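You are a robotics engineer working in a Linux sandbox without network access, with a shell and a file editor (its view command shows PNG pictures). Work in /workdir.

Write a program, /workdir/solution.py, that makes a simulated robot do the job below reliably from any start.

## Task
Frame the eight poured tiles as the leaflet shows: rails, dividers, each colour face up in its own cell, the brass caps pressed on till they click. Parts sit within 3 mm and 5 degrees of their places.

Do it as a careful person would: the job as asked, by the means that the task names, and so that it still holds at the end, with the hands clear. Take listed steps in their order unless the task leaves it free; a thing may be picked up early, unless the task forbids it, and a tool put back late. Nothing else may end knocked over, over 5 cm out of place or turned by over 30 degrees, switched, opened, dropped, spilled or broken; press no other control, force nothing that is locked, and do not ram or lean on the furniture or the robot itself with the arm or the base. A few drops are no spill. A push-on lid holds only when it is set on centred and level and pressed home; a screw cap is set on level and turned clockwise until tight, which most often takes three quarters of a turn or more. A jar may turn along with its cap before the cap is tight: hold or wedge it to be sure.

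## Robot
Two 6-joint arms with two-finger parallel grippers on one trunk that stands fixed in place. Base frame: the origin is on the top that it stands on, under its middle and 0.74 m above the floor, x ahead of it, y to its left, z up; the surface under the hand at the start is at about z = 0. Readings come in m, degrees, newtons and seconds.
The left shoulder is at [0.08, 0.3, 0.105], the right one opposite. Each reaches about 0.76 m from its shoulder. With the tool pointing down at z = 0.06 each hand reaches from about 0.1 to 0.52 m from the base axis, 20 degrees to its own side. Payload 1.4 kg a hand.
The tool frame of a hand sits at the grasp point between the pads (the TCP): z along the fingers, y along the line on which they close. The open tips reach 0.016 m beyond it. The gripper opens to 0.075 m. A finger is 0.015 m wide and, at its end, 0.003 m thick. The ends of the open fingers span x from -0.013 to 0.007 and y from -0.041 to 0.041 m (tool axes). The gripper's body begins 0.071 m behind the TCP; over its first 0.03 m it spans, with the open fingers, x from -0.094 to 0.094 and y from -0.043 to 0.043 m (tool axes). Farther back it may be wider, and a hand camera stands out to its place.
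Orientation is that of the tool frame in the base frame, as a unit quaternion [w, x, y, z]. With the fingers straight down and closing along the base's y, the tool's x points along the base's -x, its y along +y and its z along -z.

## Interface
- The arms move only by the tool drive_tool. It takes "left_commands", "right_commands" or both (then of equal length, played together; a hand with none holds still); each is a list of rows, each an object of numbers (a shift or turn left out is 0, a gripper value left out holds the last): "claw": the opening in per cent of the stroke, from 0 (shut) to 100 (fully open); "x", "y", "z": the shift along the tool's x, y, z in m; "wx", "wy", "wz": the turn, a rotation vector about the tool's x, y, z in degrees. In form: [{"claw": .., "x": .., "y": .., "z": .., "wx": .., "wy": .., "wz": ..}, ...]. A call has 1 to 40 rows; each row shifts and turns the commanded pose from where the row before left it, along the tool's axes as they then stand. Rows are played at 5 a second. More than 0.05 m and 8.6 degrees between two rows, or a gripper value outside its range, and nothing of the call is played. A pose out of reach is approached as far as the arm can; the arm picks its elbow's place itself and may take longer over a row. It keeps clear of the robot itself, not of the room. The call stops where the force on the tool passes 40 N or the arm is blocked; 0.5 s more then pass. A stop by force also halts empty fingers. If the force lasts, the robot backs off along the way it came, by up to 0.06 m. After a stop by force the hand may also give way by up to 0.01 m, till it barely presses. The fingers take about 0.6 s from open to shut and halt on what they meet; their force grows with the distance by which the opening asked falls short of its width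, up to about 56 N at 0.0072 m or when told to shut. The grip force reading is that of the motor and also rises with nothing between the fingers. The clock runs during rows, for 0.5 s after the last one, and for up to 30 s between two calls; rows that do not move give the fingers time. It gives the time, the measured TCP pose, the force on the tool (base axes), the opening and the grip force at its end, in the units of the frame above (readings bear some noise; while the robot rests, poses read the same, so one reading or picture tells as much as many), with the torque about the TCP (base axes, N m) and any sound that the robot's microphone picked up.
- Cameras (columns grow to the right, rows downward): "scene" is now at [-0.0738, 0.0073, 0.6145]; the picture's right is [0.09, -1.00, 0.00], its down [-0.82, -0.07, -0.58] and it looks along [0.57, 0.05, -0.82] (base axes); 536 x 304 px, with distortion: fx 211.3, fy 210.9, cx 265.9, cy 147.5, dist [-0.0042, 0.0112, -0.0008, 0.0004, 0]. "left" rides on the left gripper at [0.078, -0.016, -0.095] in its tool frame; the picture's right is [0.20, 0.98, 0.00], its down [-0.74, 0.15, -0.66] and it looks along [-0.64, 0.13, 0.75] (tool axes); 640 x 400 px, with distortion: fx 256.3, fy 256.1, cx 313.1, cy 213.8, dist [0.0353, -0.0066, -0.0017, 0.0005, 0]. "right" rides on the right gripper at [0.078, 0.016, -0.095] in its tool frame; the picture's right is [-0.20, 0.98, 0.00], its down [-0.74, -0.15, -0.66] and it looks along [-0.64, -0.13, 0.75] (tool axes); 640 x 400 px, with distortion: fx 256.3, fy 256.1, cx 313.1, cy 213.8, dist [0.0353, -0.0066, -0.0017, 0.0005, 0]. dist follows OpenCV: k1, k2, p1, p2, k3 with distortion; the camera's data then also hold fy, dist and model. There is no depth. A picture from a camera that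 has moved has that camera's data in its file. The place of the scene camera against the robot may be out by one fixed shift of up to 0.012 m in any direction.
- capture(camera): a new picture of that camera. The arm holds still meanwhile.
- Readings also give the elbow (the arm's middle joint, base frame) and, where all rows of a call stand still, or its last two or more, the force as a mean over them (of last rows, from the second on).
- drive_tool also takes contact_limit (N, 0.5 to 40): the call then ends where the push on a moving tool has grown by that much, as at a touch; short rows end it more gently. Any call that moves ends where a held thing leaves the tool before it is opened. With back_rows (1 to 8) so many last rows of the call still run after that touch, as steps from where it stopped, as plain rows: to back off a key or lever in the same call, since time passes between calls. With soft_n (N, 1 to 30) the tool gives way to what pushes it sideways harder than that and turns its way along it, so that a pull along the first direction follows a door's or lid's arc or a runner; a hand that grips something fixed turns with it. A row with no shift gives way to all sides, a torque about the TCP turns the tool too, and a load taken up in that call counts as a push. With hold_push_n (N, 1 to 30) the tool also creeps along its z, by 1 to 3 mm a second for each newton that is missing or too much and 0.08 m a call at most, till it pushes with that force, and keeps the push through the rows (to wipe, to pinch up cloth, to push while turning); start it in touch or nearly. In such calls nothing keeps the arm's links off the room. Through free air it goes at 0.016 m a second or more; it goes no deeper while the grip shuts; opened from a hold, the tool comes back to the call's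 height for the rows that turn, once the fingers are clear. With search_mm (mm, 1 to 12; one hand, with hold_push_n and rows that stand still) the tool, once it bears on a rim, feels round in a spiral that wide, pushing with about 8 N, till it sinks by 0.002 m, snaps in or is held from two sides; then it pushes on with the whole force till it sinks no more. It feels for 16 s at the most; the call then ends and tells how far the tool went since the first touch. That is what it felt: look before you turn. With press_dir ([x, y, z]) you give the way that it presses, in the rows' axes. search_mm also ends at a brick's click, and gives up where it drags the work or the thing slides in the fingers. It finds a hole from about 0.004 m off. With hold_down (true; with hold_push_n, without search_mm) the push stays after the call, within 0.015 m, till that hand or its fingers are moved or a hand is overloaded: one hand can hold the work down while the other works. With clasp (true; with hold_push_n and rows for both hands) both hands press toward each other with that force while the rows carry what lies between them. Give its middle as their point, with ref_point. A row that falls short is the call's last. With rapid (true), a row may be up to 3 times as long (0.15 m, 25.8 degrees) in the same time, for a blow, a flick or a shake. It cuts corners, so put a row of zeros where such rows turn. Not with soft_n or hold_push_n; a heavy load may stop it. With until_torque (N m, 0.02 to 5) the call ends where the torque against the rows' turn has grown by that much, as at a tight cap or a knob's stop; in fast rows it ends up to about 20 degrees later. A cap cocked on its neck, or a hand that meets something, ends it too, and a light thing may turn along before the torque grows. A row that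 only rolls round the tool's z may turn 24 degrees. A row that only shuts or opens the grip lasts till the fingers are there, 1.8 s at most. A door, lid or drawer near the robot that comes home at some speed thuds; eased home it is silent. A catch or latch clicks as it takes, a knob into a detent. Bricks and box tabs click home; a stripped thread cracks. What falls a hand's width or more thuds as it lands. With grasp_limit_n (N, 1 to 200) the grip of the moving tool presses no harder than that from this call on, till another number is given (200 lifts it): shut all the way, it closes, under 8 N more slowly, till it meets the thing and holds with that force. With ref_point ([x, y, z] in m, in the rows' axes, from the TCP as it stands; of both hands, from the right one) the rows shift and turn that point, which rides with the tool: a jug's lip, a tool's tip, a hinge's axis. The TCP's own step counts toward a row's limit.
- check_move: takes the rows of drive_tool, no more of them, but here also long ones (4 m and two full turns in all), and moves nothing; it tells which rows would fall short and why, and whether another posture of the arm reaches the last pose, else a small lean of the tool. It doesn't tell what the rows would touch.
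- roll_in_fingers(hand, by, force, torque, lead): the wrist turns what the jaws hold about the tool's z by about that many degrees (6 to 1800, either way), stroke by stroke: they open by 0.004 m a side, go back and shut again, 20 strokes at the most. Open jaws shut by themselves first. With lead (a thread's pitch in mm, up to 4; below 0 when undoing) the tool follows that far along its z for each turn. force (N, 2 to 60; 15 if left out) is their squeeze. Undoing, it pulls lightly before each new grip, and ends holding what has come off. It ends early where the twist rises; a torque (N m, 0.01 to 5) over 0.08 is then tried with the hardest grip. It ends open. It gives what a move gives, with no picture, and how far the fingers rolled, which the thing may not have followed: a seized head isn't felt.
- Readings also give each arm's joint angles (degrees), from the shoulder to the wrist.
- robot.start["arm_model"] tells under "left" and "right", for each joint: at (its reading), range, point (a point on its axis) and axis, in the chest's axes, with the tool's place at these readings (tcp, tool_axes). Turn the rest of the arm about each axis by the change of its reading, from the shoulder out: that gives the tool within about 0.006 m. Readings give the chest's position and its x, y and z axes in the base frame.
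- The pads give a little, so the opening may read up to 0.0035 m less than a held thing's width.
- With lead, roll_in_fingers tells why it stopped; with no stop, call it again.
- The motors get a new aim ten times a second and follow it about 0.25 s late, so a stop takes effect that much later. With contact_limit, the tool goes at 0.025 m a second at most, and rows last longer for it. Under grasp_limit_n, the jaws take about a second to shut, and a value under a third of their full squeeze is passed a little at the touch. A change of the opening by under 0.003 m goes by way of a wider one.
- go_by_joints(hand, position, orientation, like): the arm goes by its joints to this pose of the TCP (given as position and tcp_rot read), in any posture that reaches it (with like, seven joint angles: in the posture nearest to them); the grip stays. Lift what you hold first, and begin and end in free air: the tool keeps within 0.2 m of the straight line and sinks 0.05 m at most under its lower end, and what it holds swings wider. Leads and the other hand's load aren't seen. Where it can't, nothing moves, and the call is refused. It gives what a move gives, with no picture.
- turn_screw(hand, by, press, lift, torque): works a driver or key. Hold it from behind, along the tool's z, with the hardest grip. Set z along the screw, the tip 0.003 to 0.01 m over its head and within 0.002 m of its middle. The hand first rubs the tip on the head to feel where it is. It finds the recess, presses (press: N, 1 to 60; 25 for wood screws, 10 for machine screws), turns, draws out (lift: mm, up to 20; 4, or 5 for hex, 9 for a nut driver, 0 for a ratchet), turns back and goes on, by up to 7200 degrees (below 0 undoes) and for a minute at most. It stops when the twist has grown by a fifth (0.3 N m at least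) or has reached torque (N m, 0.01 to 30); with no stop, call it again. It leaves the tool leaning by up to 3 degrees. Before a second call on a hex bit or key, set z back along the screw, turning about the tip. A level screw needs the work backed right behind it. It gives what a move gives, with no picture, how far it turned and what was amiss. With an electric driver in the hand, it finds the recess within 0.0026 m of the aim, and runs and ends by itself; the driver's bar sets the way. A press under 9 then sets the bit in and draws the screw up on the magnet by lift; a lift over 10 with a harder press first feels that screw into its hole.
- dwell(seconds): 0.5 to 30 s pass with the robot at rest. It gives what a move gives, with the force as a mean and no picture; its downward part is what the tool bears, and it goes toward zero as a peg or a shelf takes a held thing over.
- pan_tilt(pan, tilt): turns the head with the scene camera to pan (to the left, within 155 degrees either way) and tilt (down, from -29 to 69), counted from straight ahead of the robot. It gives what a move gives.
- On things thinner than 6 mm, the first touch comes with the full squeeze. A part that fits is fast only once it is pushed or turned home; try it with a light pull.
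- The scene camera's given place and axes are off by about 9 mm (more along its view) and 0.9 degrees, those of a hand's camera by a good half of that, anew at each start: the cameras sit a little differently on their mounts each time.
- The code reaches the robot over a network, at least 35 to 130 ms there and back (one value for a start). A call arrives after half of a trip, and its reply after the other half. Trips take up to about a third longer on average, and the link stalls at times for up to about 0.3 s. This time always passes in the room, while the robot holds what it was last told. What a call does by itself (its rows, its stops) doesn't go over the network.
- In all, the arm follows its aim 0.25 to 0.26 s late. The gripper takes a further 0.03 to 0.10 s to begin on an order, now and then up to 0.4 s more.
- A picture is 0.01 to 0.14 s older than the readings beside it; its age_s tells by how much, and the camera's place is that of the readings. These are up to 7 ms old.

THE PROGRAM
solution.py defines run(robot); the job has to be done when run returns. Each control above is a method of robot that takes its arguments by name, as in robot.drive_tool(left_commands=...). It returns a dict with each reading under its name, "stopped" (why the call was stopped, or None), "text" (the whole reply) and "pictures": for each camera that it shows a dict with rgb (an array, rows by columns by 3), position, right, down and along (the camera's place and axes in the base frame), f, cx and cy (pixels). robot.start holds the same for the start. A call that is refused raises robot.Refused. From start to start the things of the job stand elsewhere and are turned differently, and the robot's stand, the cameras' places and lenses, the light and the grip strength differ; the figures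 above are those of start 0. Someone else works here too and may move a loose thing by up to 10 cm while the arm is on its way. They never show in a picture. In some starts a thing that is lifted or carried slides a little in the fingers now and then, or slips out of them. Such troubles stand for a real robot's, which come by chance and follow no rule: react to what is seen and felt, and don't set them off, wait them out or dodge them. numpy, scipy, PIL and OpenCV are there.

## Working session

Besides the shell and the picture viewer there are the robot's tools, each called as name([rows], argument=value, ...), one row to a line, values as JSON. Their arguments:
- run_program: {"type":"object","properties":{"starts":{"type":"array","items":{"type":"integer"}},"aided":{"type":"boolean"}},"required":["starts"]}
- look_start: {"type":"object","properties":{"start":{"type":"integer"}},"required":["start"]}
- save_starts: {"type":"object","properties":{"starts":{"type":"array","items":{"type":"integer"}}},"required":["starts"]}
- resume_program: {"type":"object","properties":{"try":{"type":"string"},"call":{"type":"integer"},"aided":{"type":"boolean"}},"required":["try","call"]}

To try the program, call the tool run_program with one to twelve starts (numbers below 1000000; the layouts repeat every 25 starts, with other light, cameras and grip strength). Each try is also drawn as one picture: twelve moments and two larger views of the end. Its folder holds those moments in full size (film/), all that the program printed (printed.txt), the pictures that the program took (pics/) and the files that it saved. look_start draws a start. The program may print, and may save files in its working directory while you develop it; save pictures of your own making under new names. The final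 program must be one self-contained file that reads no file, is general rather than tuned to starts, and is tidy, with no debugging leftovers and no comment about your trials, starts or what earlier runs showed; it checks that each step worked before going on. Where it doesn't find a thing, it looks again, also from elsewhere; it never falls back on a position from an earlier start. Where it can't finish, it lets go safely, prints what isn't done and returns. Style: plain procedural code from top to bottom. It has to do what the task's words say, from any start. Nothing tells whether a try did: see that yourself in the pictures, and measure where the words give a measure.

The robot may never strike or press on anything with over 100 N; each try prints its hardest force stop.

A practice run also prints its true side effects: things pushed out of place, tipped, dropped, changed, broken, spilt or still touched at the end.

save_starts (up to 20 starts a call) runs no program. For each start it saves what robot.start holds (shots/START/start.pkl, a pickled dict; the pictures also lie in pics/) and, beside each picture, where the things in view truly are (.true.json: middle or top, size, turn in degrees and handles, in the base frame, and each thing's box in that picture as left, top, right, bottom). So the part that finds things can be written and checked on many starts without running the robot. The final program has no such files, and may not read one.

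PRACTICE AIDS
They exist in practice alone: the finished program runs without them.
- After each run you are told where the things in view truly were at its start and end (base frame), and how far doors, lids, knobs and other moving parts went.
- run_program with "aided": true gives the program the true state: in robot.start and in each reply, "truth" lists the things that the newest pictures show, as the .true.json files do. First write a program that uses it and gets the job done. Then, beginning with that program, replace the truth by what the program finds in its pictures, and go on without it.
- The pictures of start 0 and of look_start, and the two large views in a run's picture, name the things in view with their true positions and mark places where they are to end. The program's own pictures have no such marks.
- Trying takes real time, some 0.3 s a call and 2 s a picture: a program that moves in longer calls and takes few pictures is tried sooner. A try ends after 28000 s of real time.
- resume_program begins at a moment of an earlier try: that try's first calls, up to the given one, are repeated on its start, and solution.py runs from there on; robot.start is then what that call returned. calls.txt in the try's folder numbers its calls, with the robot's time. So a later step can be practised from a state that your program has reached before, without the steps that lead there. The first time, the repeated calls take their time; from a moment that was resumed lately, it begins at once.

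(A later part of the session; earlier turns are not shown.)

```bash
cd /workdir; cat src/p4_find.py src/p5_move.py
```

```text
# ---------------------------------------------------------------- finding things

KIND_COLOUR = {"nest": "dark", **{colour: colour for colour in TILES}, "long rail": "brown", "short rail": "brown",
               "long divider": "white", "short divider": "white", "cap": "brass"}
LOOKALIKES = [{"dark", "brown", "grey", "peg"}, {"white", "cream", "grey"}, {"brass", "gold", "peg"}]
# The parts lie within this reach of the nest: (x from, x to, y from, y to).
KIT_AREA = np.array([-0.385, 0.38, -0.53, 0.53])
# Around where the card rack and the leaflet are sought, seen from the nest.
FIXTURES = {"rack": np.array([28, -484, 63.3]) * MM, "leaflet": np.array([261, 60, 124.3]) * MM}
CELL = 2 * MM
MAP_CORNER, MAP_SIZE = np.array([-0.2, -1.2]), (550, 1200)


def cover(view, bodies, colours=tuple(COLOURS)):
    """The clear pixels of a view less the solids of these colours. The board's face stays, as things may lie there."""
    mask = view["clear"].copy()
    for solids, frame, _ in bodies:
        for part in solids:
            points = apply(frame, part["edges"][:, :3])
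            small = np.ptp(part["corners"], axis=0)[:2].min() < 0.15
            if part["colour"] in colours and small and (points[:, 2] > 0.012).any():
                pixels = np.round(project(view, points[points[:, 2] > 0.012])).astype(np.int32)
                cv2.fillConvexPoly(mask, cv2.convexHull(pixels), 0)
    return mask


def clear_of_arms(view):
    """The pixels of a scene picture that the arms do not cover."""
    clear = np.ones(view["image"].shape[:2], np.uint8)
    for hand in HANDS:
        tool, points, _ = chain(world[hand], world[hand]["joints"])
        corners = np.vstack([points[0] * (1, 1, 0), points, tool[:3, 3]])
        for point in apply(inverse(camera_pose(view)), np.linspace(corners[:-1], corners[1:], 12).reshape(-1, 3)):
            radius = 0.045 * view["f"] * np.linalg.norm(point) / max(point[2], 0.05) ** 2
            cv2.circle(clear, project(view, point).astype(int).tolist(), int(radius), 0, -1)
    return clear


def chance_of(view, name):
    """For each pixel, how much it looks like the table or like the top of a thing of this colour."""
    if "chances" not in view:
        image = cv2.GaussianBlur(view["image"], (0, 0), 0.3 if view["camera"] == "scene" else 1.2)
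        light, red, yellow = cv2.split(tint(image) - tint(TABLE))
        hue, depth, value = cv2.split(cv2.cvtColor(image, cv2.COLOR_RGB2HSV))
        plain = ramp(np.abs(red), 0.3, 0.15)
        pale, far = ramp(np.abs(red + 0.15), 0.35, 0.25), view["camera"] == "scene"
        chances = view["chances"] = {
            "table": ramp(np.abs(light + 0.05), 0.2, 0.13) * ramp(np.abs(yellow), 0.3, 0.18) * plain,
            "bare": np.float32((np.abs(light + 0.06) < 0.15) & (np.abs(yellow - 0.03) < 0.15) & (np.abs(red) < 0.11)),
            "dark": ramp(light, -0.06, -0.18),
            "white": pale * ramp(yellow, -0.08, -0.22) * (ramp(light, 0.05, 0.12) if far else ramp(light, -0.25, -0.1)),
            "cream": pale * ramp(light, 0.05, 0.12) * ramp(yellow, -0.36, -0.24) * ramp(yellow, 0.12, 0.02),
            "brown": ramp(light, -0.14, -0.28) * ramp(red, -0.1, 0.02) * ramp(red, 0.7, 0.5) * (
                ramp(light, -0.95, -0.75) * ramp(yellow, 0.45, 0.25) if far
                else ramp(light, -1.4, -1.2) * ramp(red - yellow, 0.0, 0.2)),
            "brass": ramp(yellow, 0.2, 0.45) * ramp(light, -0.03, -0.12) * ramp(np.abs(hue - 40), 18, 12)}
        for colour in set(TILES) - {"cream"}:
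            own = cv2.cvtColor(np.float32([[COLOURS[colour]]]), cv2.COLOR_RGB2HSV)[0, 0]
            chances[colour] = ramp(np.abs((hue - own[0] + 180) % 360 - 180), *((16, 11) if colour in (
                "red", "pink", "gold") else (30, 20))) * ramp(value / own[2], 0.55, 0.7)
            chances[colour] *= ramp(depth, 0.42, 0.52) if colour in ("gold", "red") else ramp(depth, 0.15, 0.27)
    return view["chances"][name]


def from_above(view, image, corner, size, height):
    """An image of a view laid out on the plane at this height; rows run along x and columns along y."""
    points = np.dstack([corner + np.stack(np.indices(size), -1) * CELL, np.full(size, height)])
    camera = camera_pose(view)
    steep = np.linalg.norm(points - camera[:3, 3], axis=-1) < 3.5 * (camera[2, 3] - height)
    return sample(image, np.where(steep[..., None], project(view, apply(inverse(camera), points)), -1e4))


def templates(kind, yaw):
    """Weights over the top of a thing and over a band around it."""
    length, width = HALF[kind][:2]
    reach = int((np.hypot(length, width) + 0.014) / CELL)
    x, y = np.meshgrid(*[np.arange(-reach, reach + 1) * CELL] * 2, indexing="ij")
    along, across = np.abs(x * np.cos(yaw) + y * np.sin(yaw)), np.abs(y * np.cos(yaw) - x * np.sin(yaw))
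    outside = np.hypot(x, y) - length if kind == "cap" else np.maximum(along - length, across - width)
    inside = np.clip(-outside / CELL + 0.3, 0, 1) * (outside > (-0.009 if kind == "nest" else -1))
    band = (outside > (0.006 if kind == "cap" else 0.003)) & (outside < 0.011) | (
        (kind == "nest") & (outside < -0.015) & (outside > -0.025))
    band = band * np.where((along > length) & (across < width) & (length > 2 * width), 4.0, 1.0)
    return (inside / inside.sum()).astype(np.float32), (band / band.sum()).astype(np.float32)


def spot(view, kind, area):
    """Places in an area where a view shows a thing of this kind that is not yet known, as (score, pose)."""
    corner, size = area[::2], tuple(((area[1::2] - area[::2]) / CELL).astype(int))
    colour = KIND_COLOUR[upright(kind)]
    alike = {colour, "black"}.union(*(group for group in LOOKALIKES if colour in group))
    seen = cv2.erode(cover(view, bodies_in(view), alike), np.ones((3, 3))).astype(np.float32)
    chance = chance_of(view, colour)
    foreign = chance + (kind != "nest") * 0.3 * (1 - chance_of(view, "table"))
    layers = np.dstack([1.4 * chance - 0.4, foreign]) * seen[..., None] - np.float32([0.2, 0]) * (1 - seen[..., None])
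    layers = from_above(view, layers, corner, size, HALF[kind][2] * (1 if kind == "cap" else 2))
    rows, columns = np.nonzero(cv2.blur(layers[..., 0], (3, 3)) > 0.3)
    if not len(rows):
        return []
    pad = int(HALF[kind].max() / CELL) + 8
    low = np.maximum([rows.min() - pad, columns.min() - pad], 0)
    layers = cv2.split(layers[low[0]:rows.max() + pad, low[1]:columns.max() + pad])
    yaws = np.arange(0, min(symmetry(kind), np.pi), 0.004 / HALF[kind].max())
    best, best_yaw = np.full(layers[0].shape, -1.0), np.zeros(layers[0].shape)
    for yaw in yaws[np.abs(np.sin(yaws)) < 0.4] if kind == "nest" else yaws:
        inside, band = (cv2.filter2D(layer, -1, weights, borderType=cv2.BORDER_CONSTANT)
                        for layer, weights in zip(layers, templates(kind, yaw)))
        best_yaw[inside - band > best], best = yaw, np.maximum(best, inside - band)
    peaks = np.argwhere((best > 0.15) & (best >= cv2.dilate(best, np.ones((9, 9)))))
    return [(best[r, c], flat_pose(*(corner + (low + (r, c)) * CELL), HALF[kind][2], best_yaw[r, c])) for r, c in peaks]


def symmetry(kind):
    """The least turn that leaves a thing looking the same."""
    if kind.endswith(STANCES[1]):
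        return 2 * np.pi
    return np.pi if is_bar(kind) else np.pi / 2 if upright(kind) in TILES else 15 * DEG


def twins(kind):
    """The turns that leave a thing looking the same."""
    return pose(axes=turn(Z * np.arange(0, 2 * np.pi - 0.01, symmetry(kind))[:, None]))


def most_level(part, frame):
    """The stance in which a part with this pose is most level, and its pose in that stance."""
    ways = [(part + stance, way) for stance in STANCES for way in frame @ twins(part) @ inverse(stance_turn(part + stance))]
    return max(ways, key=lambda way: way[1][2, 2])


def footprint(thing, corner, grow):
    points = apply(thing["pose"], (HALF[thing["kind"]] + grow) * [(1, 1, 0), (1, -1, 0), (-1, -1, 0), (-1, 1, 0)])
    return np.round((points[:, :2] - corner) / CELL).astype(np.int32)[:, ::-1]


def distance_to(things, points):
    """Distance from points to the nearest of these things, taken as boxes; below 0 inside one."""
    least = np.full(points.shape[:-1], 1.0)
    for thing in things:
        beyond = np.abs((points - thing["pose"][:3, 3]) @ thing["pose"][:3, :3]) - HALF[thing["kind"]]
        least = np.minimum(least, np.linalg.norm(np.maximum(beyond, 0), axis=-1) + np.minimum(beyond.max(-1), 0))
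    return least


def standing(but=None):
    return [thing for thing in world["things"] if thing["state"] in ("loose", "set") and thing is not but]


def spine(kind):
    """Points along the middle of a thing, a half width short of its ends."""
    return np.linspace(-1, 1, 25)[:, None] * X * (HALF[kind][0] - HALF[kind][1])


def kit_area():
    return KIT_AREA + np.repeat(world["nest"]["pose"][:2, 3], 2)


def lost(kind):
    return [thing for thing in world["things"] if thing["state"] == "lost" and thing["kind"] == kind]


def resting_pose(kind, frame):
    """The level pose at which a thing would rest here, on the table or on what lies there."""
    points = apply(frame, spine(kind)) * (1, 1, 0)
    tops = [thing["pose"][2, 3] + HALF[thing["kind"]][2] for thing in standing()
            if distance_to([thing], points + Z * thing["pose"][2, 3]).min() < 0]
    return flat_pose(*frame[:2, 3], max(tops + [0]) + HALF[kind][2], yaw_of(frame))


def may_lie(kind, frame, slack=0.008):
    """Whether a pose is on the table, outside all fixed things, and not deep in what the map has as blocked."""
    points, width, (edge, wall, _, _) = apply(frame, spine(kind)), HALF[kind][1], kit_area()
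    fixed = [thing for thing in standing() if thing["state"] == "set"] + world["fixtures"]
    return (edge < frame[0, 3] and points[:, 0].max() < wall - 0.5 * width and np.median(distance_to(fixed, points)) > 0
            and np.median(room_at(points)) > -slack - 1.5 * width)


def sightings(view, kind, area):
    """Like spot, for a thing that may also lie on the board or on other parts."""
    eye, found = camera_pose(view)[:3, 3], []
    for score, frame in spot(view, kind, area):
        rise = resting_pose(kind, frame)[2, 3] - frame[2, 3]
        frame = resting_pose(kind, shifted(frame, (eye - frame[:3, 3]) * rise / (eye[2] - HALF[kind][2])))
        if may_lie(kind, frame):
            found.append((score, frame))
    return found


def find_parts(view):
    """Finds the parts that lie flat on the table in a view, the likeliest and longest first; their edges must fit."""
    found = [(score, frame, kind) for kind in PARTS for score, frame in spot(view, kind, kit_area())]
    for score, frame, kind in sorted(found, key=lambda entry: -entry[0] - 4 * HALF[entry[2]][0]):
        free = distance_to(standing(), apply(frame, spine(kind))).min() > 0.5 * HALF[kind][1]
        if lost(kind) and free and may_lie(kind, frame, 0.03):
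            fitted, samples, share = fit_alone([scene_of(view)], SHAPES[kind], frame,
                                               np.diag(spread((8, 8, 0.1), (0.1, 0.1, 6)) ** 2), stages_for(view))
            if samples >= 5 and share > 0.5 and share + score > 0.95 and may_lie(kind, fitted, 0.03):
                lay(lost(kind)[0], fitted, 6, 0.003 / HALF[kind][0] / DEG)


def find_board(view):
    """Finds the nest with the board in it, trying errors of the camera along its view.

    From then on the nest is the fixed point of the filter.
    """
    nest, board = world["nest"], world["board"]
    nest["state"] = board["state"] = "lost"
    found = []
    for depth in np.arange(-45, 61, 15) * MM:
        world["head"]["errors"] = np.r_[Z * depth, 0, 0, 0]
        found += [(score, depth, frame) for score, frame in spot(view, "nest", np.array([0.0, 0.8, -0.8, 0.8]))]
    score, depth, frame = max(found, key=lambda entry: entry[0], default=(0, 0, 0))
    world["head"]["errors"] = np.r_[Z * depth, 0, 0, 0]
    if score < 0.3:
        return False
    lay(nest, frame @ flat_pose(0, 0, 0, np.pi * (frame[0, 0] < 0)), 20, 3)
    in_nest = pose(Z * (BOARD_TOP - HALF["board"][2] - HALF["nest"][2]))
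    tie(board, nest["pose"] @ in_nest, nest, BOARD_PLAY)
    if not study(view):
        return False
    nest["state"] = "set"
    forget(nest["slot"], spread(0.02, 0.01))
    tie(board, nest["pose"] @ in_nest, nest, BOARD_PLAY)
    return True


def find_fixtures(view):
    """Seeks the card rack and the leaflet beside the nest. One whose edges don't fit is left to the map."""
    doubt, scenes = np.diag(spread((6, 15, 0.1), (0.1, 0.1, 1)) ** 2), [scene_of(view)]
    for kind, place in FIXTURES.items():
        fits = [fit_alone(scenes, SHAPES[kind], world["nest"]["pose"] @ pose(place + Y * shift), doubt, stages_for(view) * 2)
                for shift in np.arange(-72, 73, 12) * MM]
        frame, samples, share = max(fits, key=lambda fit: fit[2])
        if samples > 20 and share > 0.5:
            world["fixtures"].append({"kind": kind, "pose": frame})


def racks():
    return [fixture for fixture in world["fixtures"] if fixture["kind"] == "rack"]


def wide_patches(mask, width, area):
    """The parts of a mask that are at least so wide and so large, in cells."""
    _, patches, sizes, _ = cv2.connectedComponentsWithStats(
        cv2.morphologyEx(mask.astype(np.uint8), cv2.MORPH_OPEN, np.ones((width, width))))
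    return np.uint8((patches > 0) & (sizes[patches, cv2.CC_STAT_AREA] > area))


def map_table(view):
    """Adds the bare table that a view shows to the map; all else may be something tall."""
    layers = np.dstack([chance_of(view, "bare") * view["clear"], cover(view, bodies_in(view))])
    bare, seen = cv2.split(from_above(view, layers.astype(np.float32), MAP_CORNER, MAP_SIZE, 0.0))
    known = (seen > 0.5) & (world["bare"] > 0)
    if not world["bare"].any() or (bare[known] > 0.5).sum() > 0.55 * known.sum():
        world["bare"] |= wide_patches(bare > 0.5, 7, 600)
    for thing in standing() + racks():
        cv2.fillConvexPoly(world["bare"], footprint(thing, MAP_CORNER, 0.012), 1)
    free = world["bare"].copy()
    for place in (world["left"]["points"][0, :2], world["right"]["points"][0, :2], np.zeros(2)):
        cv2.circle(free, ((place - MAP_CORNER) / CELL).astype(int)[::-1], 90, 1, -1)
    blocked = wide_patches(1 - free, 13, 900)
    world["room"] = CELL * (cv2.distanceTransform(1 - blocked, cv2.DIST_L2, 5)
                            - cv2.distanceTransform(blocked, cv2.DIST_L2, 5))


def room_at(points):
    """Distance on the map to the nearest place that is not known to be free; below 0 inside one."""
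    cells = np.clip(((points[..., :2] - MAP_CORNER) / CELL).astype(int), 0, np.array(MAP_SIZE) - 1)
    return world["room"][cells[..., 0], cells[..., 1]]


# ---------------------------------------------------------------- clearance

TALL = 0.2
PEGS = np.array([(x, y, 14) for x in (69, -69) for y in (133, -133)]) * MM
# Where the fingers pinch a thing, in the tool's frame.
TIPS = np.array([[0, 0, 0.011]])
# Balls (x, y, z, radius) in the tool's frame; a finger's y counts from its pad outward.
FINGER_BALLS = np.array([(6, 2, 15, 1), (-4, 2, 15, 1), (5, 3, 4, 2), (-4, 3, 4, 2), (-13, 3, 4, 2),
                         (4, 4, -9, 3), (-9, 4, -9, 3), (-22, 4, -9, 3), (0, 8, -27, 7), (-18, 8, -27, 7),
                         (-36, 8, -27, 7), (-10, 15, -54, 18), (-70, 25, -62, 22)]) * MM
BODY_BALLS = np.array([(-43, 0, -100, 45), (-43, 0, -140, 35), (30, 0, -92, 22), (80, 12, -95, 21),
                       (80, -12, -95, 21)]) * MM
# The balls by which the robot keeps a hand clear of itself.
GUARD_BALLS = np.array([(-35, 0, -82, 65), (82, 19, -126, 11), (82, -19, -126, 11), (-1, 0, -35, 23), (-51, 0, -58, 30)]) * MM


def hand_balls(opening):
    return np.vstack([(FINGER_BALLS + (0, opening / 2, 0, 0)) * (1, side, 1, 1) for side in (-1, 1)] + [BODY_BALLS])


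def thing_balls(kind, frame):
    """Small balls that fill a thing's lower rim, in the frame that its pose is given in."""
    half = HALF[kind] - 3 * MM
    points = [(x, y, -half[2]) for x in np.linspace(-half[0], half[0], int(half[0] / 0.008) + 2) for y in (-half[1], half[1])]
    return np.c_[apply(frame, np.array(points)), np.full(len(points), 3 * MM)]


def obstacles(but=None):
    pegs = [{"kind": "peg", "pose": world["board"]["pose"] @ pose(place)} for place in PEGS]
    return standing(but) + pegs + racks()


def tall_distance(points):
    """Distance to the rack and to whatever stands where the table is not bare. The leaflet behind the nest leans back."""
    behind = np.clip(points[..., 0] - world["nest"]["pose"][0, 3] - 0.1, 0, 0.5 * np.abs(points[..., 2]))
    return np.minimum(np.maximum(room_at(points - behind[..., None] * X), points[..., 2] - TALL), distance_to(racks(), points))


def foot_of(hand):
    return apply(step(world[hand]["errors"][10:16]), world[hand]["points"][:1])[0] * (1, 1, 0)


def rod_distance(points, start, end):
    span = (end - start)[..., None, :]
    offsets = points - start[..., None, :]
    share = np.clip((offsets * span).sum(-1, keepdims=True) / (span * span).sum(-1, keepdims=True), 0, 1)
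    return np.linalg.norm(offsets - share * span, axis=-1)


def body_distance(arm, joints, balls):
    """Least distance from balls on the tool to the robot's upper arm, its two feet and its post."""
    tool, links, _ = chain(arm, joints)
    points = apply(tool, balls[:, :3])
    feet = [world[hand]["points"][0] * (1, 1, 0) + (0.007, 0, 0.046) for hand in HANDS]
    rods = [(foot - 0.073 * Y, foot + 0.073 * Y, 0.04) for foot in feet]
    rods += [(-0.005 * X, -0.005 * X + 0.6 * Z, 0.05), (links[..., 1, :], links[..., 2, :], 0.05)]
    return (np.min([rod_distance(points, start, end) - radius for start, end, radius in rods], 0) - balls[:, 3]).min(-1)


def clearances(hand, joints, balls, things):
    """For each posture, the least distance to the table, to these things, and to tall things and the robot."""
    tool, links, _ = true_chain(world[hand], joints)
    points, radii = apply(tool, balls[:, :3]), balls[:, 3]
    low, near = points[..., 2] - radii < 0.07, np.ones(points.shape[:-1])
    near[low] = distance_to(things, points[low])
    forearm = np.concatenate([np.linspace(links[..., 2, :], links[..., 3, :], 6, axis=-2), links[..., 4:, :]], -2)
    post = (foot_of("left") + foot_of("right")) / 2 - X * 0.06
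    around = np.min([(tall_distance(points) - radii).min(-1), tall_distance(forearm).min(-1) - 0.04,
                     rod_distance(forearm, post, post + 0.6 * Z).min(-1) - 0.08,
                     body_distance(world[hand], joints, np.vstack([GUARD_BALLS, balls[balls[:, 3] < 4 * MM]]))], 0)
    return np.minimum((points[..., 2] - radii).min(-1), forearm[..., 2].min(-1) - 0.035), (near - radii).min(-1), around


# ---------------------------------------------------------------- moving

PARK = np.radians([-145, 15, 50, 80, 90, 0])
STROKE = 0.075


def order(control, **arguments):
    """Works one of the robot's controls and notes the readings."""
    reply = getattr(world["robot"], control)(**arguments)
    world["clicks"] += "snap" in str(reply.get("heard"))
    if "left_position" in reply:
        world["reply"] = reply
        for hand in HANDS:
            axes = Rotation.from_quat(np.roll(reply[hand + "_tcp_rot"], -1)).as_matrix()
            guess = np.radians(reply[hand + "_joint angles"])[JOINTS]
            world[hand]["joints"] = solve(world[hand], pose(reply[hand + "_position"], axes), guess, chain)[0]
            if reply["stopped"]:
                world[hand]["aim"] = world[hand]["joints"]
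    return reply


def tool_pose(hand):
    return true_chain(world[hand], world[hand]["joints"])[0]


def opening_of(hand):
    return world["reply"][hand + "_opening"]


def held_by(hand):
    return next((thing for thing in world["things"] if thing["state"] == hand), None)


def pose_of(thing):
    return tool_pose(thing["state"]) @ thing["pose"] if thing["state"] in HANDS else thing["pose"]


def rows_along(hand, path, pace):
    """Rows that take the tool along a path of joint angles; at pace 1 they are about as long as allowed."""
    arm = world[hand]
    path = np.vstack([arm["aim"], path])
    dense = np.concatenate(np.linspace(path[:-1], path[1:], 30, axis=1))
    frames = chain(arm, dense)[0]
    lengths = np.linalg.norm((gap(frames[:-1], frames[1:]) / spread(45, 7.7)).reshape(-1, 2, 3), axis=2).max(1)
    counts = np.r_[0, np.cumsum(lengths / pace + 1e-9)]
    marks = np.linspace(0, counts[-1], int(counts[-1]) + 2)
    frames = chain(arm, np.transpose([np.interp(marks, counts, column) for column in dense.T]))[0]
    steps = gap(np.eye(4), inverse(frames[:-1]) @ frames[1:]) / (1, 1, 1, DEG, DEG, DEG)
    return [dict(zip(("x", "y", "z", "wx", "wy", "wz"), row.tolist())) for row in steps]


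def play(hand, rows, **options):
    """Plays rows. Tells whether they ended at a touch; any other stop is a failure."""
    for first in range(0, len(rows), 40):
        reply = order("drive_tool", **{hand + "_commands": rows[first:first + 40]}, **options)
        if reply["stopped"]:
            if "contact_limit" not in options:
                raise Failed(f"the {hand} arm stopped: {reply['stopped']}")
            return True
    return False


def follow(hand, path, pace, **options):
    """Moves along a path of joint angles. The arm ends a little off at random, so its aim follows only in part."""
    arm = world[hand]
    far = np.abs(path[-1] - arm["aim"]).max() > 10 * DEG
    touched = play(hand, rows_along(hand, path, pace), **options)
    goal = true_chain(arm, path[-1])[0]
    short = any("out of reach" in key for key in world["reply"]) and not is_near(tool_pose(hand), goal, 4, 2)
    arm["awkward"] += [goal] * (short and not touched)
    arm["aim"] = arm["joints"] if touched or far or short else path[-1] + 0.4 * (arm["joints"] - path[-1])
    return touched


def set_claw(hand, opening, force=200):
    play(hand, [{"claw": float(np.clip(100 * opening / STROKE, 0, 100))}, {}], grasp_limit_n=force)


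def trace(hand, frames, pace, **options):
    """Takes the tool through true poses that lie close together."""
    joints, room = solve(world[hand], frames, world[hand]["joints"])
    if room.min() < -0.5 * DEG:
        world[hand]["awkward"].append(frames[-1])
        raise Failed(f"the {hand} arm can't reach that far")
    return follow(hand, joints, pace, **options)


def glide(hand, goal, pace=0.3, **options):
    """Takes the tool straight to a true pose."""
    start = tool_pose(hand)
    return trace(hand, moved(start, gap(start, goal) * np.linspace(0.25, 1, 4)[:, None]), pace, **options)


def outward(hand, places):
    way = (places - foot_of(hand)) * (1, 1, 0)
    return way / np.linalg.norm(way, axis=-1, keepdims=True)


def above(hand, frame, lift):
    """Joint angles for the tool this far over a pose, with the fingers leaning outward if the arm needs that."""
    leans = np.cross(outward(hand, frame[:3, 3]), Z) * np.arange(0, 30, 2)[:, None] * DEG
    joints, room = solve(world[hand], moved(frame, np.c_[np.tile(Z * lift, (len(leans), 1)), leans]))
    if room.max() < -0.5 * DEG:
        raise Failed(f"the {hand} arm can't get over that place")
    return joints[np.argmax(np.minimum(room, 2 * DEG))]


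def rise(hand, lift, pace=0.4):
    start = tool_pose(hand)
    follow(hand, [above(hand, start, lift * share) for share in (0.25, 0.5, 1)], pace)


def route(hand, goal):
    """A short path of joint angles to a goal that keeps the arm and its load clear of everything."""
    start, load, things = world[hand]["joints"], held_by(hand), obstacles()
    balls = hand_balls(opening_of(hand))[np.r_[0, 4:13, 13, 17:31]]
    balls = np.vstack([balls, thing_balls(load["kind"], load["pose"])]) if load else balls
    shares = np.linspace(0, 1, 13)[1:, None]
    limits = world[hand]["range"] + (2 * DEG, -2 * DEG)
    limits[2, 0] = PARK[2]

    def margin(joints):
        table, near, around = clearances(hand, joints, balls, things)
        return np.minimum(np.minimum(table - 0.01, near), around)

    ends = margin(np.array([start, goal]))
    far = np.abs(goal - start).max()
    best = (-np.inf, None)
    for count, scatter in ((1, 0), (24, 4), (40, 10), (60, 20), (90, 35), (120, 35), (120, 50)):
        vias = np.linspace(start, goal, 4)[1:3] + scatter * DEG * (
            world["random"].normal(size=(count, 2, 6)) * (0.7, 0.6, 0.6, 0.6, 0.1, 0.7 * min(far, 1))
            - world["random"].random((count, 1, 1)) * (0, 1.5, -0.3, 0, 0, 0))
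        corners = np.concatenate([np.tile(start, (count, 1, 1)), np.clip(vias, *limits.T), np.tile(goal, (count, 1, 1))], 1)
        paths = (corners[:, :-1, None] + shares * np.diff(corners, axis=1)[:, :, None]).reshape(count, -1, 6)
        needed = np.minimum(ends[0] - 2 * MM + 0.03 * np.abs(paths - start).max(-1),
                            ends[1] - 2 * MM + 0.03 * np.abs(paths - goal).max(-1))
        lack = np.minimum(margin(paths) - np.minimum(needed, 0.018), 0).min(1)
        scores = 1000 * lack - np.linalg.norm(np.diff(corners, axis=1) * (1, 2, 1, 0.5, 0.5, 0.3), axis=2).sum(1)
        best = max(best, (scores.max(), corners[scores.argmax(), 1:]), key=lambda entry: entry[0])
        if lack[scores.argmax()] > -0.2 * MM:
            return best[1]
    if lack.max() < -8 * MM:
        raise Failed(f"no clear way for the {hand} arm")
    return best[1]


def is_parked(hand):
    return np.abs(world[hand]["joints"] - PARK).max() < 20 * DEG


def park(hands):
    for hand in hands:
        if not is_parked(hand):
            follow(hand, route(hand, PARK), 1)


def travel(hand, goal):
    """Takes an arm to these joint angles, after the other arm has made room."""
    park([other for other in HANDS if other != hand])
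    for _ in range(3):
        follow(hand, route(hand, goal), 0.7 if held_by(hand) else 1)
        if is_near(tool_pose(hand), true_chain(world[hand], goal)[0], 12, 4):
            return
    raise Failed(f"the {hand} arm did not get to its place")


def look(camera):
    view = make_view(camera, order("capture", camera=camera)["pictures"][camera])
    if camera != "scene":
        world[camera]["joints"] = view["joints"]
    view["matched"] = world["nest"]["state"] != "lost" and study(view)
    return view
```

```bash
cd /workdir; cat src/p6_survey.py src/p7_plan.py
```

```text
# ---------------------------------------------------------------- looking around

def view_over(hand, point, distance, ways):
    """Joint angles from which the hand's camera sees a point from about this far, aslant along one of these ways."""
    way = outward(hand, point)
    yaws, pitches, leans = (grid.ravel() * DEG for grid in np.meshgrid(range(-90, 91, 15), range(-10, 51, 10), (0, -25, 25)))
    axes = turn(np.cross(way, Z) * pitches[:, None] + way * leans[:, None])
    axes = axes @ turn(Z * (np.arctan2(way[1], way[0]) + yaws[:, None])) @ DOWN
    joints, room = solve(world[hand], pose(point - axes @ (0.03, 0, distance), axes))
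    least = np.min(clearances(hand, joints, hand_balls(STROKE), obstacles()), 0)
    sight = axes @ (-0.048, 0, distance + 0.095)
    slant = (sight @ np.transpose(ways)).max(1) / (distance + 0.1)
    hidden = ramp(tall_distance(point - np.linspace(0.25 * sight, 0.75 * sight, 5)).min(0), 0.01, -0.02)
    scores = 5 * np.minimum(slant, 0.6) - 0.3 * np.abs(yaws) - np.abs(pitches - 0.1) - 2 * np.abs(leans) - 8 * hidden
    scores = np.where((room > 2 * DEG) & (least > 0.025), scores, -np.inf)
    return joints[scores.argmax()] if np.isfinite(scores.max()) else None


def glance(hands, point, distance, way=np.zeros(3)):
    """The view of a point from the first of these hands that can get there; or None."""
    for hand in hands:
        joints = view_over(hand, point, distance, [way])
        if joints is not None:
            travel(hand, joints)
            return take_stock(look(hand))
    return None


def handiest(point):
    """The hands by their distance from a point; one that is out already counts as nearer."""
    return sorted(HANDS, key=lambda hand: np.linalg.norm(point - foot_of(hand)) + 0.15 * is_parked(hand))


def peer_at(point):
    """Looks at a point and the table around it from some new side."""
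    for _ in range(12):
        aim = (point + world["random"].normal(size=3) * 0.05) * (1, 1, 0)
        if glance([HANDS[world["random"].integers(2)]], aim, world["random"].uniform(0.11, 0.26)):
            return


def shows_table(view, thing):
    """Whether a view shows bare table where a good part of a thing's top should be."""
    half = HALF[thing["kind"]]
    top = np.array([(x, y, 1) for x in np.linspace(-0.8, 0.8, 9) for y in (-0.5, 0, 0.5)]) * half
    pixels = project(view, apply(inverse(camera_pose(view)) @ thing["pose"], top))
    return sample(chance_of(view, "table"), pixels[None]).mean() > 0.2


def take_stock(view):
    """Loose parts that a view shows to be gone are lost, and the bare table in it is mapped."""
    if view["matched"]:
        for thing in standing():
            near = view["camera"] == "scene" or is_near(camera_pose(view), thing["pose"], 250, 360)
            if near and thing["state"] == "loose" and thing["samples"] > 5 and thing["agreement"] < 0.4:
                thing["state"] = "lost" if shows_table(view, thing) else "loose"
        map_table(view)
    return view


def overview():
    """Looks at everything with the scene camera, with both arms out of its way."""
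    park(HANDS)
    return take_stock(look("scene"))


def find_camera(hand):
    """Learns where the camera sits against the fingers, from a picture taken at rest."""
    arm, picture = world[hand], order("capture", camera=hand)["pictures"][hand]
    arm["nominal mount"] = arm["mount"] = inverse(chain(arm, arm["joints"])[0]) @ given_pose(picture)
    mount = find_mount(make_view(hand, picture), arm["nominal mount"], opening_of(hand))
    arm["mount"] = arm["mount"] if mount is None else mount
    return mount is not None


def survey():
    """Finds the hands' cameras, the board and the parts, and learns the errors of both arms."""
    for hand in HANDS:
        found = False
        for bearing in (world[hand]["joints"][0] / DEG, -100):
            follow(hand, np.radians([[bearing, 0, 70, 80, 90, 0]]), 1)
            set_claw(hand, STROKE)
            found = found or find_camera(hand)
        follow(hand, [PARK], 1)
        if not found and not find_camera(hand):
            raise Failed(f"the {hand} camera does not show the fingers")
    for pan in (world["robot"].start["head pan, tilt"][0], 0, 35, -35):
        order("pan_tilt", pan=pan, tilt=58)
        if find_board(look("scene")):
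            break
    else:
        raise Failed("the board is not in sight")
    view = overview()
    find_fixtures(view)
    find_parts(view)
    study(view)
    map_table(view)
    # The rack hides a patch of the table from the head, so a part that was not seen is sought there first.
    for thing in world["things"]:
        if thing["state"] == "lost":
            thing["pose"] = world["nest"]["pose"] @ pose(FIXTURES["rack"] + 0.18 * X)
    middle = world["nest"]["pose"][:3, 3] * (1, 1, 0)
    for hand in HANDS:
        way = outward(hand, middle)
        nearer = way * max(np.linalg.norm(middle - foot_of(hand)) - 0.5, 0)
        for shift, distance in ((0, 0.2), (0.14, 0.13), (-0.14, 0.13)):
            glance([hand], middle - nearer + np.cross(Z, way) * shift, distance)


def swirls(scenes, frame):
    """Above 0 if the top face of a tile with this pose is seen to bear a pattern, below 0 if it is seen to be plain."""
    face, amounts = np.c_[(np.indices((37, 37)).reshape(2, -1).T - 18) * MM, np.full(37 * 37, 0.01)], []
    for view, outer, others in scenes:
        points, light = apply(outer @ frame, face), np.log(view["image"].sum(2) + 30)
        lines = np.abs(cv2.GaussianBlur(light, (0, 0), 1) - cv2.GaussianBlur(light, (0, 0), 2.5))
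        pixels = project(view, points)
        shown = cast(points[:, :2] / points[:, 2:], others)[0] > points[:, 2]
        shown &= ((pixels > 0) & (pixels < light.shape[::-1])).all(1)
        if -(outer @ frame)[:3, 2] @ points[0] > 0.25 * np.linalg.norm(points[0]) and shown.mean() > 0.5:
            amounts.append(np.median(sample(lines, pixels[None, shown])) - 0.005)
    return max(amounts, default=0)


def rate(kind, frame, count, share):
    """A fit as (merit, share of edges that agree, kind, pose). To be sunk in, afloat or aslant tells against it."""
    kind, frame = most_level(upright(kind), frame @ stance_turn(kind))
    points = apply(frame, np.vstack([part["edges"][:, :3] for part in SHAPES[kind]]))
    sunk = -min(points[:, 2].min(), distance_to(standing()[:2], points).min())
    afloat = min(points[:, 2].min(), distance_to(obstacles(), points).min())
    share -= 0.2 * ramp(sunk, 2 * MM, 6 * MM) + 0.1 * ramp(afloat, 2 * MM, 6 * MM)
    share -= 0.08 * ramp(np.arccos(min(frame[2, 2], 1)), 8 * DEG, 30 * DEG)
    return (count + 20) ** (0.25 if is_bar(kind) else 1) * (share - 0.5), share, kind, frame


def fit_stance(scenes, kind, starts):
    """The best fit of a thing from these starts in one stance."""
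    sway = 0.005 / HALF[kind].max() / DEG
    doubt, stress = np.diag(spread(5, (10 if is_bar(kind) else sway, sway, sway)) ** 2), 4 if is_bar(kind) else 1
    for stages, kept in ((((14, 2), (7, 1)), 3), (((6, 1), (3, 1), (3, 1)), 1)):
        fits = [fit_alone(scenes, SHAPES[kind], start, doubt, stages, stress) for start in starts]
        fits.sort(key=lambda fit: -rate(kind, *fit)[0])
        starts = [fit[0] for fit in fits[:kept]]
    return rate(kind, *fits[0])


def best_stance(part, scenes, frame, touched):
    """How a part lies near a pose, from several views: the share of edges that agree, its kind and its pose.

    One that the fingers have not touched is likely to be upright.
    """
    random, area, fits = world["random"], np.repeat(frame[:2, 3], 2) + np.array([-1, 1, -1, 1]) * (HALF[part][0] + 0.06), []
    for kind in (part, part + STANCES[1]):
        seen = [max(sightings(view, kind, area), key=lambda entry: entry[0], default=(0, frame))[1] for view, _, _ in scenes]
        scatter = spread(3, (4, 0.005 / HALF[kind].max() / DEG, 0.003 / HALF[kind].max() / DEG))
        starts = [resting_pose(kind, guess) @ step(scatter * random.normal(size=6) * (number > 0))
                  for guess in seen + [frame] for number in range(5)]
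        fits.append(fit_stance(scenes, kind, starts))
    best = max(fits, key=lambda fit: fit[0])
    for kind in [part + stance for stance in STANCES]:
        bases = best[3] @ pose(Z * (HALF[kind][2] - HALF[best[2]][2])), resting_pose(kind, best[3])
        yaws = np.arange(0, symmetry(kind) - 0.01, np.pi / 6 if part == "cap" else np.pi)
        fits += [fit_stance(scenes, kind, [base @ flat_pose(0, 0, 0, yaw)]) for yaw in yaws for base in bases]
    _, share, kind, frame = max(fits, key=lambda fit: fit[0] * (1 if touched or fit[2] == part else 0.65))
    faces = frame @ stance_turn(kind) @ pose(axes=turn(np.outer((0, np.pi), X)))
    return share, *most_level(part, max(faces[:1 + (part in TILES)], key=lambda face: swirls(scenes, face)))


def views_around(part, frame):
    """Scenes that show a part near this pose from three sides."""
    middle, end = frame[:3, 3], frame[:3, 0] * max(HALF[part][0] - 0.04, 0)
    hands, scenes = handiest(middle), []
    way = outward(hands[0], middle)
    side = frame[:3, 1] if is_bar(part) else np.cross(Z, way)
    for point, way in ((middle + end, side), (middle - end, -side), (middle, way * (not is_bar(part)))):
        view = glance(hands, point, 0.07 if part == "cap" else 0.11, way) or glance(hands, point, 0.2, way)
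        scenes += [scene_of(view)] if view else []
    return scenes


def examine(thing, frame):
    """Looks closely at what may be a lost part. Notes how it lies, if the edges of some stance fit."""
    part, share = upright(thing["kind"]), 0
    for _ in range(2):
        scenes, aim = views_around(part, frame), frame[:3, 3]
        if not scenes:
            break
        share, kind, frame = best_stance(part, scenes, frame, thing["touched"])
        if share < 0.45 or np.linalg.norm(frame[:3, 3] - aim) < 0.025:
            break
    if share < (0.55 if part in TILES else 0.62) or not may_lie(kind, frame):
        return False
    rest, sway = resting_pose(kind, frame), 0.001 / HALF[part][0] / DEG
    thing.update(kind=kind, state="loose", pose=frame, finds=thing["finds"] + [frame])
    forget(thing["slot"], spread(1, (1.5, sway, sway)))
    if is_near(frame, rest, 4.5, 10 if kind == "cap" else 4):
        lay(thing, rest, 1.5, sway)
    return True


def search(thing):
    """Looks for a lost part: around its last place, then from the head, then all over the table.

    A place where it was found twice and yet could not be gripped is passed over.
    """
    part, area, finds = upright(thing["kind"]), kit_area(), thing["finds"]
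    tried = [frame for frame in finds if sum(is_near(frame, other, 15, 180) for other in finds) > 1]
    last = resting_pose(part, thing["pose"])
    grid = [np.array([x, y, 0]) for y in np.linspace(area[2] + 0.1, area[3] - 0.1, 5) for x in (0.58, 0.38, 0.18)]
    for point in [last[:3, 3], None] + sorted(grid, key=lambda point: np.linalg.norm(point - last[:3, 3])):
        view = overview() if point is None else glance(handiest(point), point, 0.17) or glance(HANDS, point, 0.24)
        found = [(score - np.linalg.norm(frame[:3, 3] - last[:3, 3]), frame) for kind in (part, part + STANCES[1])
                 for score, frame in (sightings(view, kind, area) if view else []) if score > 0.25]
        found, most = [frame for _, frame in sorted(found, key=lambda entry: -entry[0])], len(tried) + 2
        for frame in found[:1] + [last] * (point is None) + found[1:]:
            if len(tried) < most and not any(is_near(frame, other, 15, 180) for other in tried):
                tried.append(frame)
                if examine(thing, frame):
                    return
    thing.update(state="missing", finds=[])


# ---------------------------------------------------------------- planning grasps

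def seat(x, y, z, yaw):
    return flat_pose(x * MM, y * MM, z * MM + HALF["board"][2], yaw * DEG)


# The leaflet's steps. A place is a kind of part and its pose on the board; x is away from the robot, y to its left.
CELLS = [(x, y) for x in (32, -32) for y in (96, 32, -32, -96)]
STEPS = [[("long rail", seat(x, 0, 6, 90)) for x in (69, -69)],
         [("short rail", seat(0, y, 6, 0)) for y in (133, -133)],
         [("cap", seat(x, y, 18.5, 0)) for x in (69, -69) for y in (133, -133)],
         [("long divider", seat(0, 0, 5, 90))],
         [("short divider", seat(0, y, 5, 0)) for y in (64, -64, 0)],
         [(colour, seat(x, y, 10, 0)) for colour, (x, y) in zip(TILES[:4], CELLS[:4])],
         [(colour, seat(x, y, 10, 0)) for colour, (x, y) in zip(TILES[4:], CELLS[4:])]]
# How far over its seat a part is free of the others.
ENTRY = {"long rail": 20, "short rail": 14, "cap": 8} | dict.fromkeys(("long divider", "short divider") + TILES, 12)
# Where the fingers take a part: from its middle toward the hand's camera, the best first, and over its bottom.
HOLDS = {"long rail": (70, 55, 88, 35, 105), "short rail": (15, 28, 0, 40), "long divider": (45, 32, 92, 70, 15),
         "short divider": (-17, -21, 22, 30, -30)} | dict.fromkeys(("cap",) + TILES, (0,))
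TIP_HEIGHT = dict.fromkeys(HOLDS, 2.5) | dict.fromkeys(TILES, 13)
PITCHES = (*range(-15, 41, 5), 44, 48)
FINGER_GAP = 2.5 * MM
# A bar that can't be taken squarely is taken aslant, and swings into line as the fingers shut.
SLANTS = np.array([20, -20, 35, -35, 48, -48]) * DEG


def least_opening(kind, slant=0.0):
    return 2 * (HALF[kind][1] + FINGER_GAP) / np.cos(slant) + 0.03 * np.tan(abs(slant))


def grasps(kind, holds, pitches, rolls, heights, yaws=(0,)):
    """Poses of the tool in a thing's frame, and what each costs."""
    rank, pitch, roll, height, yaw = (grid.ravel() for grid in np.meshgrid(range(len(holds)), pitches, rolls, heights, yaws))
    axes = turn(X * roll[:, None] * DEG) @ turn(Y * pitch[:, None] * DEG) @ np.diag([1.0, -1, -1])
    side = HALF[kind][1] + FINGER_GAP + 3 * MM
    tips = apply(pose(axes=axes), np.array([(x * MM, y, 16 * MM) for x in (7, -5) for y in (side, -side)]))
    # Fingers that lean must meet a round cap with the lower corner of their tips, or they touch only its dome.
    middles = tips.mean(1) + axes[:, :, 0] * 4.5 * MM * ramp(pitch[:, None], 10, 40) * (kind == "cap")
    places = np.c_[np.array(holds)[rank] * MM - middles[:, 0], -middles[:, 1],
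                   height * MM - HALF[kind][2] - tips[..., 2].min(1)]
    tools = pose(axes=turn(Z * yaw[:, None] * DEG)) @ pose(places, axes)
    low = (apply(tools, BODY_BALLS[:, :3])[..., 2] - BODY_BALLS[:, 3]).min(1) + HALF[kind][2]
    shut = np.array([(x * MM, y, 16 * MM) for x in (7, -5) for y in (HALF[kind][1], -HALF[kind][1])])
    bite = HALF[kind][2] - apply(tools, shut)[..., 2].reshape(-1, 2, 2).min(1).max(1)
    costs = 0.25 * rank + ((pitch - 12) / 25) ** 2 + (roll / 10) ** 2 + 6 * (np.abs(roll) > 20) + ramp(low, 0.015, 0)
    good = (low > 0) & (bite > 2 * MM)
    return tools[good], costs[good]


def setting_grasps(kind):
    return grasps(kind, HOLDS[kind], PITCHES, [0], [TIP_HEIGHT[kind]])


def moving_grasps(kind):
    """Grasps that are only good for moving a thing; they may also lean sideways."""
    yaws = range(0, 360, 90 if upright(kind) == "cap" else 180) if kind.endswith(STANCES[1]) else [0]
    if is_bar(kind):
        holds = HOLDS[upright(kind)] + (0, -30, HALF[kind][0] / MM - 14, 14 - HALF[kind][0] / MM)
        return grasps(kind, holds, PITCHES, (0, -10, 10, -18, 18), [2], yaws)
    if upright(kind) == "cap":
        return grasps(kind, [0], PITCHES, (0, -10, 10, -18, 18, -23, 23), [0.5], yaws)
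    return grasps(kind, (0, 0.56 * HALF[kind][0] / MM), PITCHES, (0, -10, 10), (2, 13), yaws)


def flipping_grasps(kind, side, pitches, last_pitch):
    """A bar held near one end is stood on the other, past the vertical, and laid down as it pivots in the pads."""
    half, angles, pads = HALF[kind], np.linspace(110, 180, 7) * DEG, pose(TIPS[0])
    tools, _ = grasps(kind, [side * (half[0] / MM - 32)], pitches, [0], [2])
    axes = turn(-side * Y * angles[:, None])
    frames = pose(np.outer(side * half[0] * (1 + np.cos(angles)), X) + np.outer(np.abs(axes[:, 2]) @ half, Z), axes)
    pivots = np.outer((side * 180 + last_pitch) * DEG + np.arcsin(tools[:, 2, 0]), np.linspace(0, 1, len(angles)))
    paths = frames @ tools[:, None] @ pads @ pose(axes=turn(-Y * pivots[..., None])) @ inverse(pads)
    lack = np.maximum(2 * MM - apply(paths, FINGER_BALLS[:3, :3])[..., 2].min(-1), 0)
    clear = (apply(paths, BODY_BALLS[:, :3])[..., 2] - BODY_BALLS[:, 3]).min((1, 2)) > 8 * MM
    return tools[clear], shifted(paths, Z * lack[..., None])[clear], np.zeros(clear.sum())


def tipping_grasps(kind):
    """Grasps that bring a tumbled thing nearer to upright, with the tool's path over a spot and the cost of each."""
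    half, along = HALF[kind], 1 if is_bar(kind) else 0
    if is_bar(kind) and kind.endswith(STANCES[2]):
        ways = flipping_grasps(kind, 1, (34, 40, 45), -25), flipping_grasps(kind, -1, (-18, -10, 0, 10), 30)
        return map(np.concatenate, zip(*ways))
    if is_bar(kind):
        tools, costs = grasps(kind, HOLDS[upright(kind)], range(0, 41, 8), [0], [half[2] / MM - 1], (0, 180))
    else:
        tools, costs = grasps(kind, [0], range(-48, 49, 6), [0], [half[2] / MM - 4], (0, 180))
    balance = np.arctan2(half[along], half[2]) / DEG
    angles = np.linspace(balance + 4, 90, 10)
    axes = tipped(kind, -angles[:, None])
    edges = pose(Z * (np.abs(axes[:, 2]) @ half + 3 * MM)[:, None], axes)
    balls = hand_balls(least_opening(kind))
    clear = (apply(edges[:, None] @ tools, balls[:, :3])[..., 2] - balls[:, 3]).min(-1) > 0.5 * MM
    steepest = np.where(clear, np.arange(len(angles))[:, None], -1).max(0)
    costs = 0.3 * costs + 3 * ramp(angles[steepest] - balance, 20, 4) + (90 - angles[steepest]) / 45
    return tools[steepest >= 0], (edges[steepest] @ tools)[steepest >= 0, None], costs[steepest >= 0]


def strain(hand, frames, opening, lift, things):
    """What it costs to have the open fingers at these poses; infinite where that can't be."""
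    costs = np.full(frames.shape[:-2], np.inf)
    wrists = apply(frames, np.array([[-0.043, 0, -0.131]]))[..., 0, :] - foot_of(hand)
    facing = (frames[..., :2, 0] * wrists[..., :2]).sum(-1) < 0.55 * np.linalg.norm(wrists[..., :2], axis=-1)
    likely = facing & (np.linalg.norm(wrists, axis=-1) < 0.65)
    if likely.any():
        joints, room = solve(world[hand], np.stack([frames[likely], shifted(frames[likely], Z * lift)]))
        table, near, around = clearances(hand, joints[0], hand_balls(opening), things)
        room, near = room.min(0) / DEG, np.where(table > 0, near, -1)
        costs[likely] = np.where((room > 1.5) & (near > 0.3 * MM) & (around > -4 * MM), 2.5 * ramp(room, 9, 1.5)
                                 + 3 * ramp(near, 4 * MM, 0) ** 2 + 4.5 * ramp(around, 0.025, -0.005) ** 2, np.inf)
        for awkward in world[hand]["awkward"]:
            costs[likely] += 1.5 * is_near(frames[likely], awkward, (25, 25, 100), 12)
    return costs


def ways_to_hold(hand, kind, frames, tools, lift, things, slant=0.0):
    """The cost for each pose of a thing, each grasp and each of the thing's twins."""
    frames = frames[..., None, None, :, :] @ twins(kind) @ tools[:, None]
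    return strain(hand, frames, least_opening(kind, slant), lift, things)


def free_spots(thing):
    """Poses at which a thing could be put down on the way: on the bare table, or on the empty board."""
    kind, area, random = thing["kind"], kit_area(), world["random"]
    places = np.c_[random.uniform(area[::2], area[1::2], (5000, 2)), np.full(5000, HALF[kind][2])]
    spots = pose(places, turn(Z * random.uniform(0, np.pi, (5000, 1))))
    points = apply(spots, spine(kind)[::3])
    width = HALF[kind][1] * (1.4 if upright(kind) in TILES else 1) + 0.016 + 0.015 * (kind not in PARTS)
    robot = np.min([np.linalg.norm(points - foot_of(hand), axis=-1) for hand in HANDS] + [
        np.linalg.norm(points, axis=-1) + 0.04], 0) - 0.12
    spots = spots[np.min([distance_to(obstacles(thing), points), room_at(points) - 0.01, robot], 0).min(-1) > width]
    boards = world["board"]["pose"] @ np.array([seat(x, y, HALF[kind][2] / MM, yaw) for x in (-25, 0, 25)
                                                for y in (-50, 0, 50) for yaw in range(0, 180, 30)])
    points = apply(boards, spine(kind))
    inside = (np.abs(apply(inverse(world["board"]["pose"]), points)[..., :2]) < (0.055, 0.135)).all((1, 2))
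    return np.concatenate([spots[:150], boards[inside & (distance_to(obstacles(thing)[2:], points).min(1) > width)]])


def cost_of(plan):
    return plan["cost"]


def make_plan(thing, place, hands=HANDS):
    """The best way to take a thing straight to its place: hand, grasp, the thing's pose on the board, and cost."""
    kind, others = thing["kind"], obstacles(thing)
    tools, costs = setting_grasps(kind)
    plans = []
    for hand in hands:
        picks = ways_to_hold(hand, kind, thing["pose"], tools, 0.012, others)
        sets = ways_to_hold(hand, kind, world["board"]["pose"] @ place, tools, (ENTRY[kind] + 4) * MM, others)
        totals = costs + picks.min(1) + sets.min(1) + 0.3 * is_parked(hand)
        best = totals.argmin()
        first, last = twins(kind)[picks[best].argmin()], twins(kind)[sets[best].argmin()]
        plans.append({"hand": hand, "cost": totals[best], "grasp": first @ tools[best], "place": place @ last @ inverse(first)})
    return min(plans, key=cost_of)


def slanted(thing, tools, slant):
    """Grasps turned about the fingertips, and for each of a bar's twins what it costs that the bar swings into line."""
    kind, holds = thing["kind"], apply(tools, TIPS)[:, 0] * X
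    turns = pose(holds) @ pose(axes=turn(Z * slant * np.array([0.5, 1])[:, None, None])) @ pose(-holds)
    points = apply(thing["pose"] @ twins(kind)[:, None, None] @ turns, spine(kind))
    room = np.minimum(distance_to(obstacles(thing), points), room_at(points) + 0.02) - HALF[kind][1]
    spare = HALF[kind][0] - np.abs(holds[:, :1]) - least_opening(kind, slant) * np.sin(abs(slant)) / 2
    costs = abs(slant) * (3 + 30 * np.abs(tools[:, 2:3, 1])) + 6 * ramp(room.min((1, 3)).T, 0, -0.012)
    return turns[1] @ tools, np.where(spare > 8 * MM, costs, np.inf)


def best_move(thing, hand, tools, paths, costs, spots, onward, slant=0.0):
    """The best way to take a thing to one of these spots. Each grasp has the tool's path in the frame of a spot."""
    kind, others = thing["kind"], obstacles(thing)
    tools, sweeps = slanted(thing, tools, slant) if slant else (tools, 0)
    picks = ways_to_hold(hand, kind, thing["pose"], tools, 0.008, others, slant) + sweeps
    picks, first = picks.min(-1), picks.argmin(-1)
    few = np.argsort(costs + picks)[:6]
    turns = twins(kind if kind in PARTS else "long rail")
    ways = (spots[:, None] @ turns)[:, :, None, None] @ paths[few]
    totals = (costs + picks)[few] + strain(hand, ways[..., ::3, :, :], least_opening(kind), 0.012, others).mean(-1) + (
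        onward + 2 * np.linalg.norm(spots[:, :3, 3] - thing["pose"][:3, 3], axis=1))[:, None, None]
    best = np.unravel_index(totals.argmin(), totals.shape)
    return {"hand": hand, "cost": totals.min(), "grasp": twins(kind)[first[few[best[2]]]] @ tools[few[best[2]]],
            "path": ways[best], "spot": spots[best[0]] @ turns[best[1]]}


def make_tipping(thing, hands):
    """The best way to tip a tumbled thing toward upright on a free spot."""
    tools, paths, costs = tipping_grasps(thing["kind"])
    paths = shifted(paths, -Z * HALF[thing["kind"]][2])
    return min((best_move(thing, hand, tools, paths, costs, free_spots(thing), 0) for hand in hands), key=cost_of)


def make_relay(thing, place, hands, away=None):
    """The best way to take a thing to a free spot from which it can go on, well away from another thing."""
    kind, others, spots = thing["kind"], obstacles(thing), free_spots(thing)
    if away:
        spots = spots[distance_to([away], apply(spots, spine(kind))).min(1) > 0.18]
        spots = spots[distance_to([world["nest"]], spots[:, :3, 3] * (1, 1, 0)) > 0]
    if not len(spots):
        return {"cost": np.inf}
    onward = np.full(len(spots), np.inf)
    for hand in HANDS:
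        if kind in PARTS:
            tools, costs = setting_grasps(kind)
            costs += ways_to_hold(hand, kind, world["board"]["pose"] @ place, tools, (ENTRY[kind] + 4) * MM, others).min(1)
        else:
            tools, _, costs = tipping_grasps(kind)
        few = np.argsort(costs)[:4]
        onward = np.minimum(onward, (costs[few] + ways_to_hold(hand, kind, spots, tools[few], 0.012, others).min(2)).min(1))
    best, (tools, costs) = np.argsort(onward)[:60], moving_grasps(kind)
    plans = [best_move(thing, hand, tools, tools[:, None], costs + 2, spots[best], onward[best]) for hand in hands]
    if is_bar(kind) and min(map(cost_of, plans)) > 12:
        plans += [best_move(thing, hand, tools, tools[:, None], costs + 3, spots[best], onward[best], slant)
                  for hand in hands for slant in SLANTS]
    return min(plans, key=cost_of)


def choose_plan(thing, place, hands, away=None):
    if away:
        return make_relay(thing, place, hands, away)
    plan = make_plan(thing, place, hands) if thing["kind"] in PARTS else make_tipping(thing, hands)
    return plan if plan["cost"] < 4 + 1.5 * thing["moves"] else min(plan, make_relay(thing, place, hands), key=cost_of)


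def blocker_of(thing, place):
    """A loose part without which there would be a way to take a thing; or None."""
    others = [other for other in standing(thing) if other["state"] == "loose"]
    for other in sorted(others, key=lambda other: distance_to([other], thing["pose"][:3, 3]))[:3]:
        other["state"] = "lost"
        cost = choose_plan(thing, place, HANDS)["cost"]
        other["state"] = "loose"
        if np.isfinite(cost):
            return other
    return None
```

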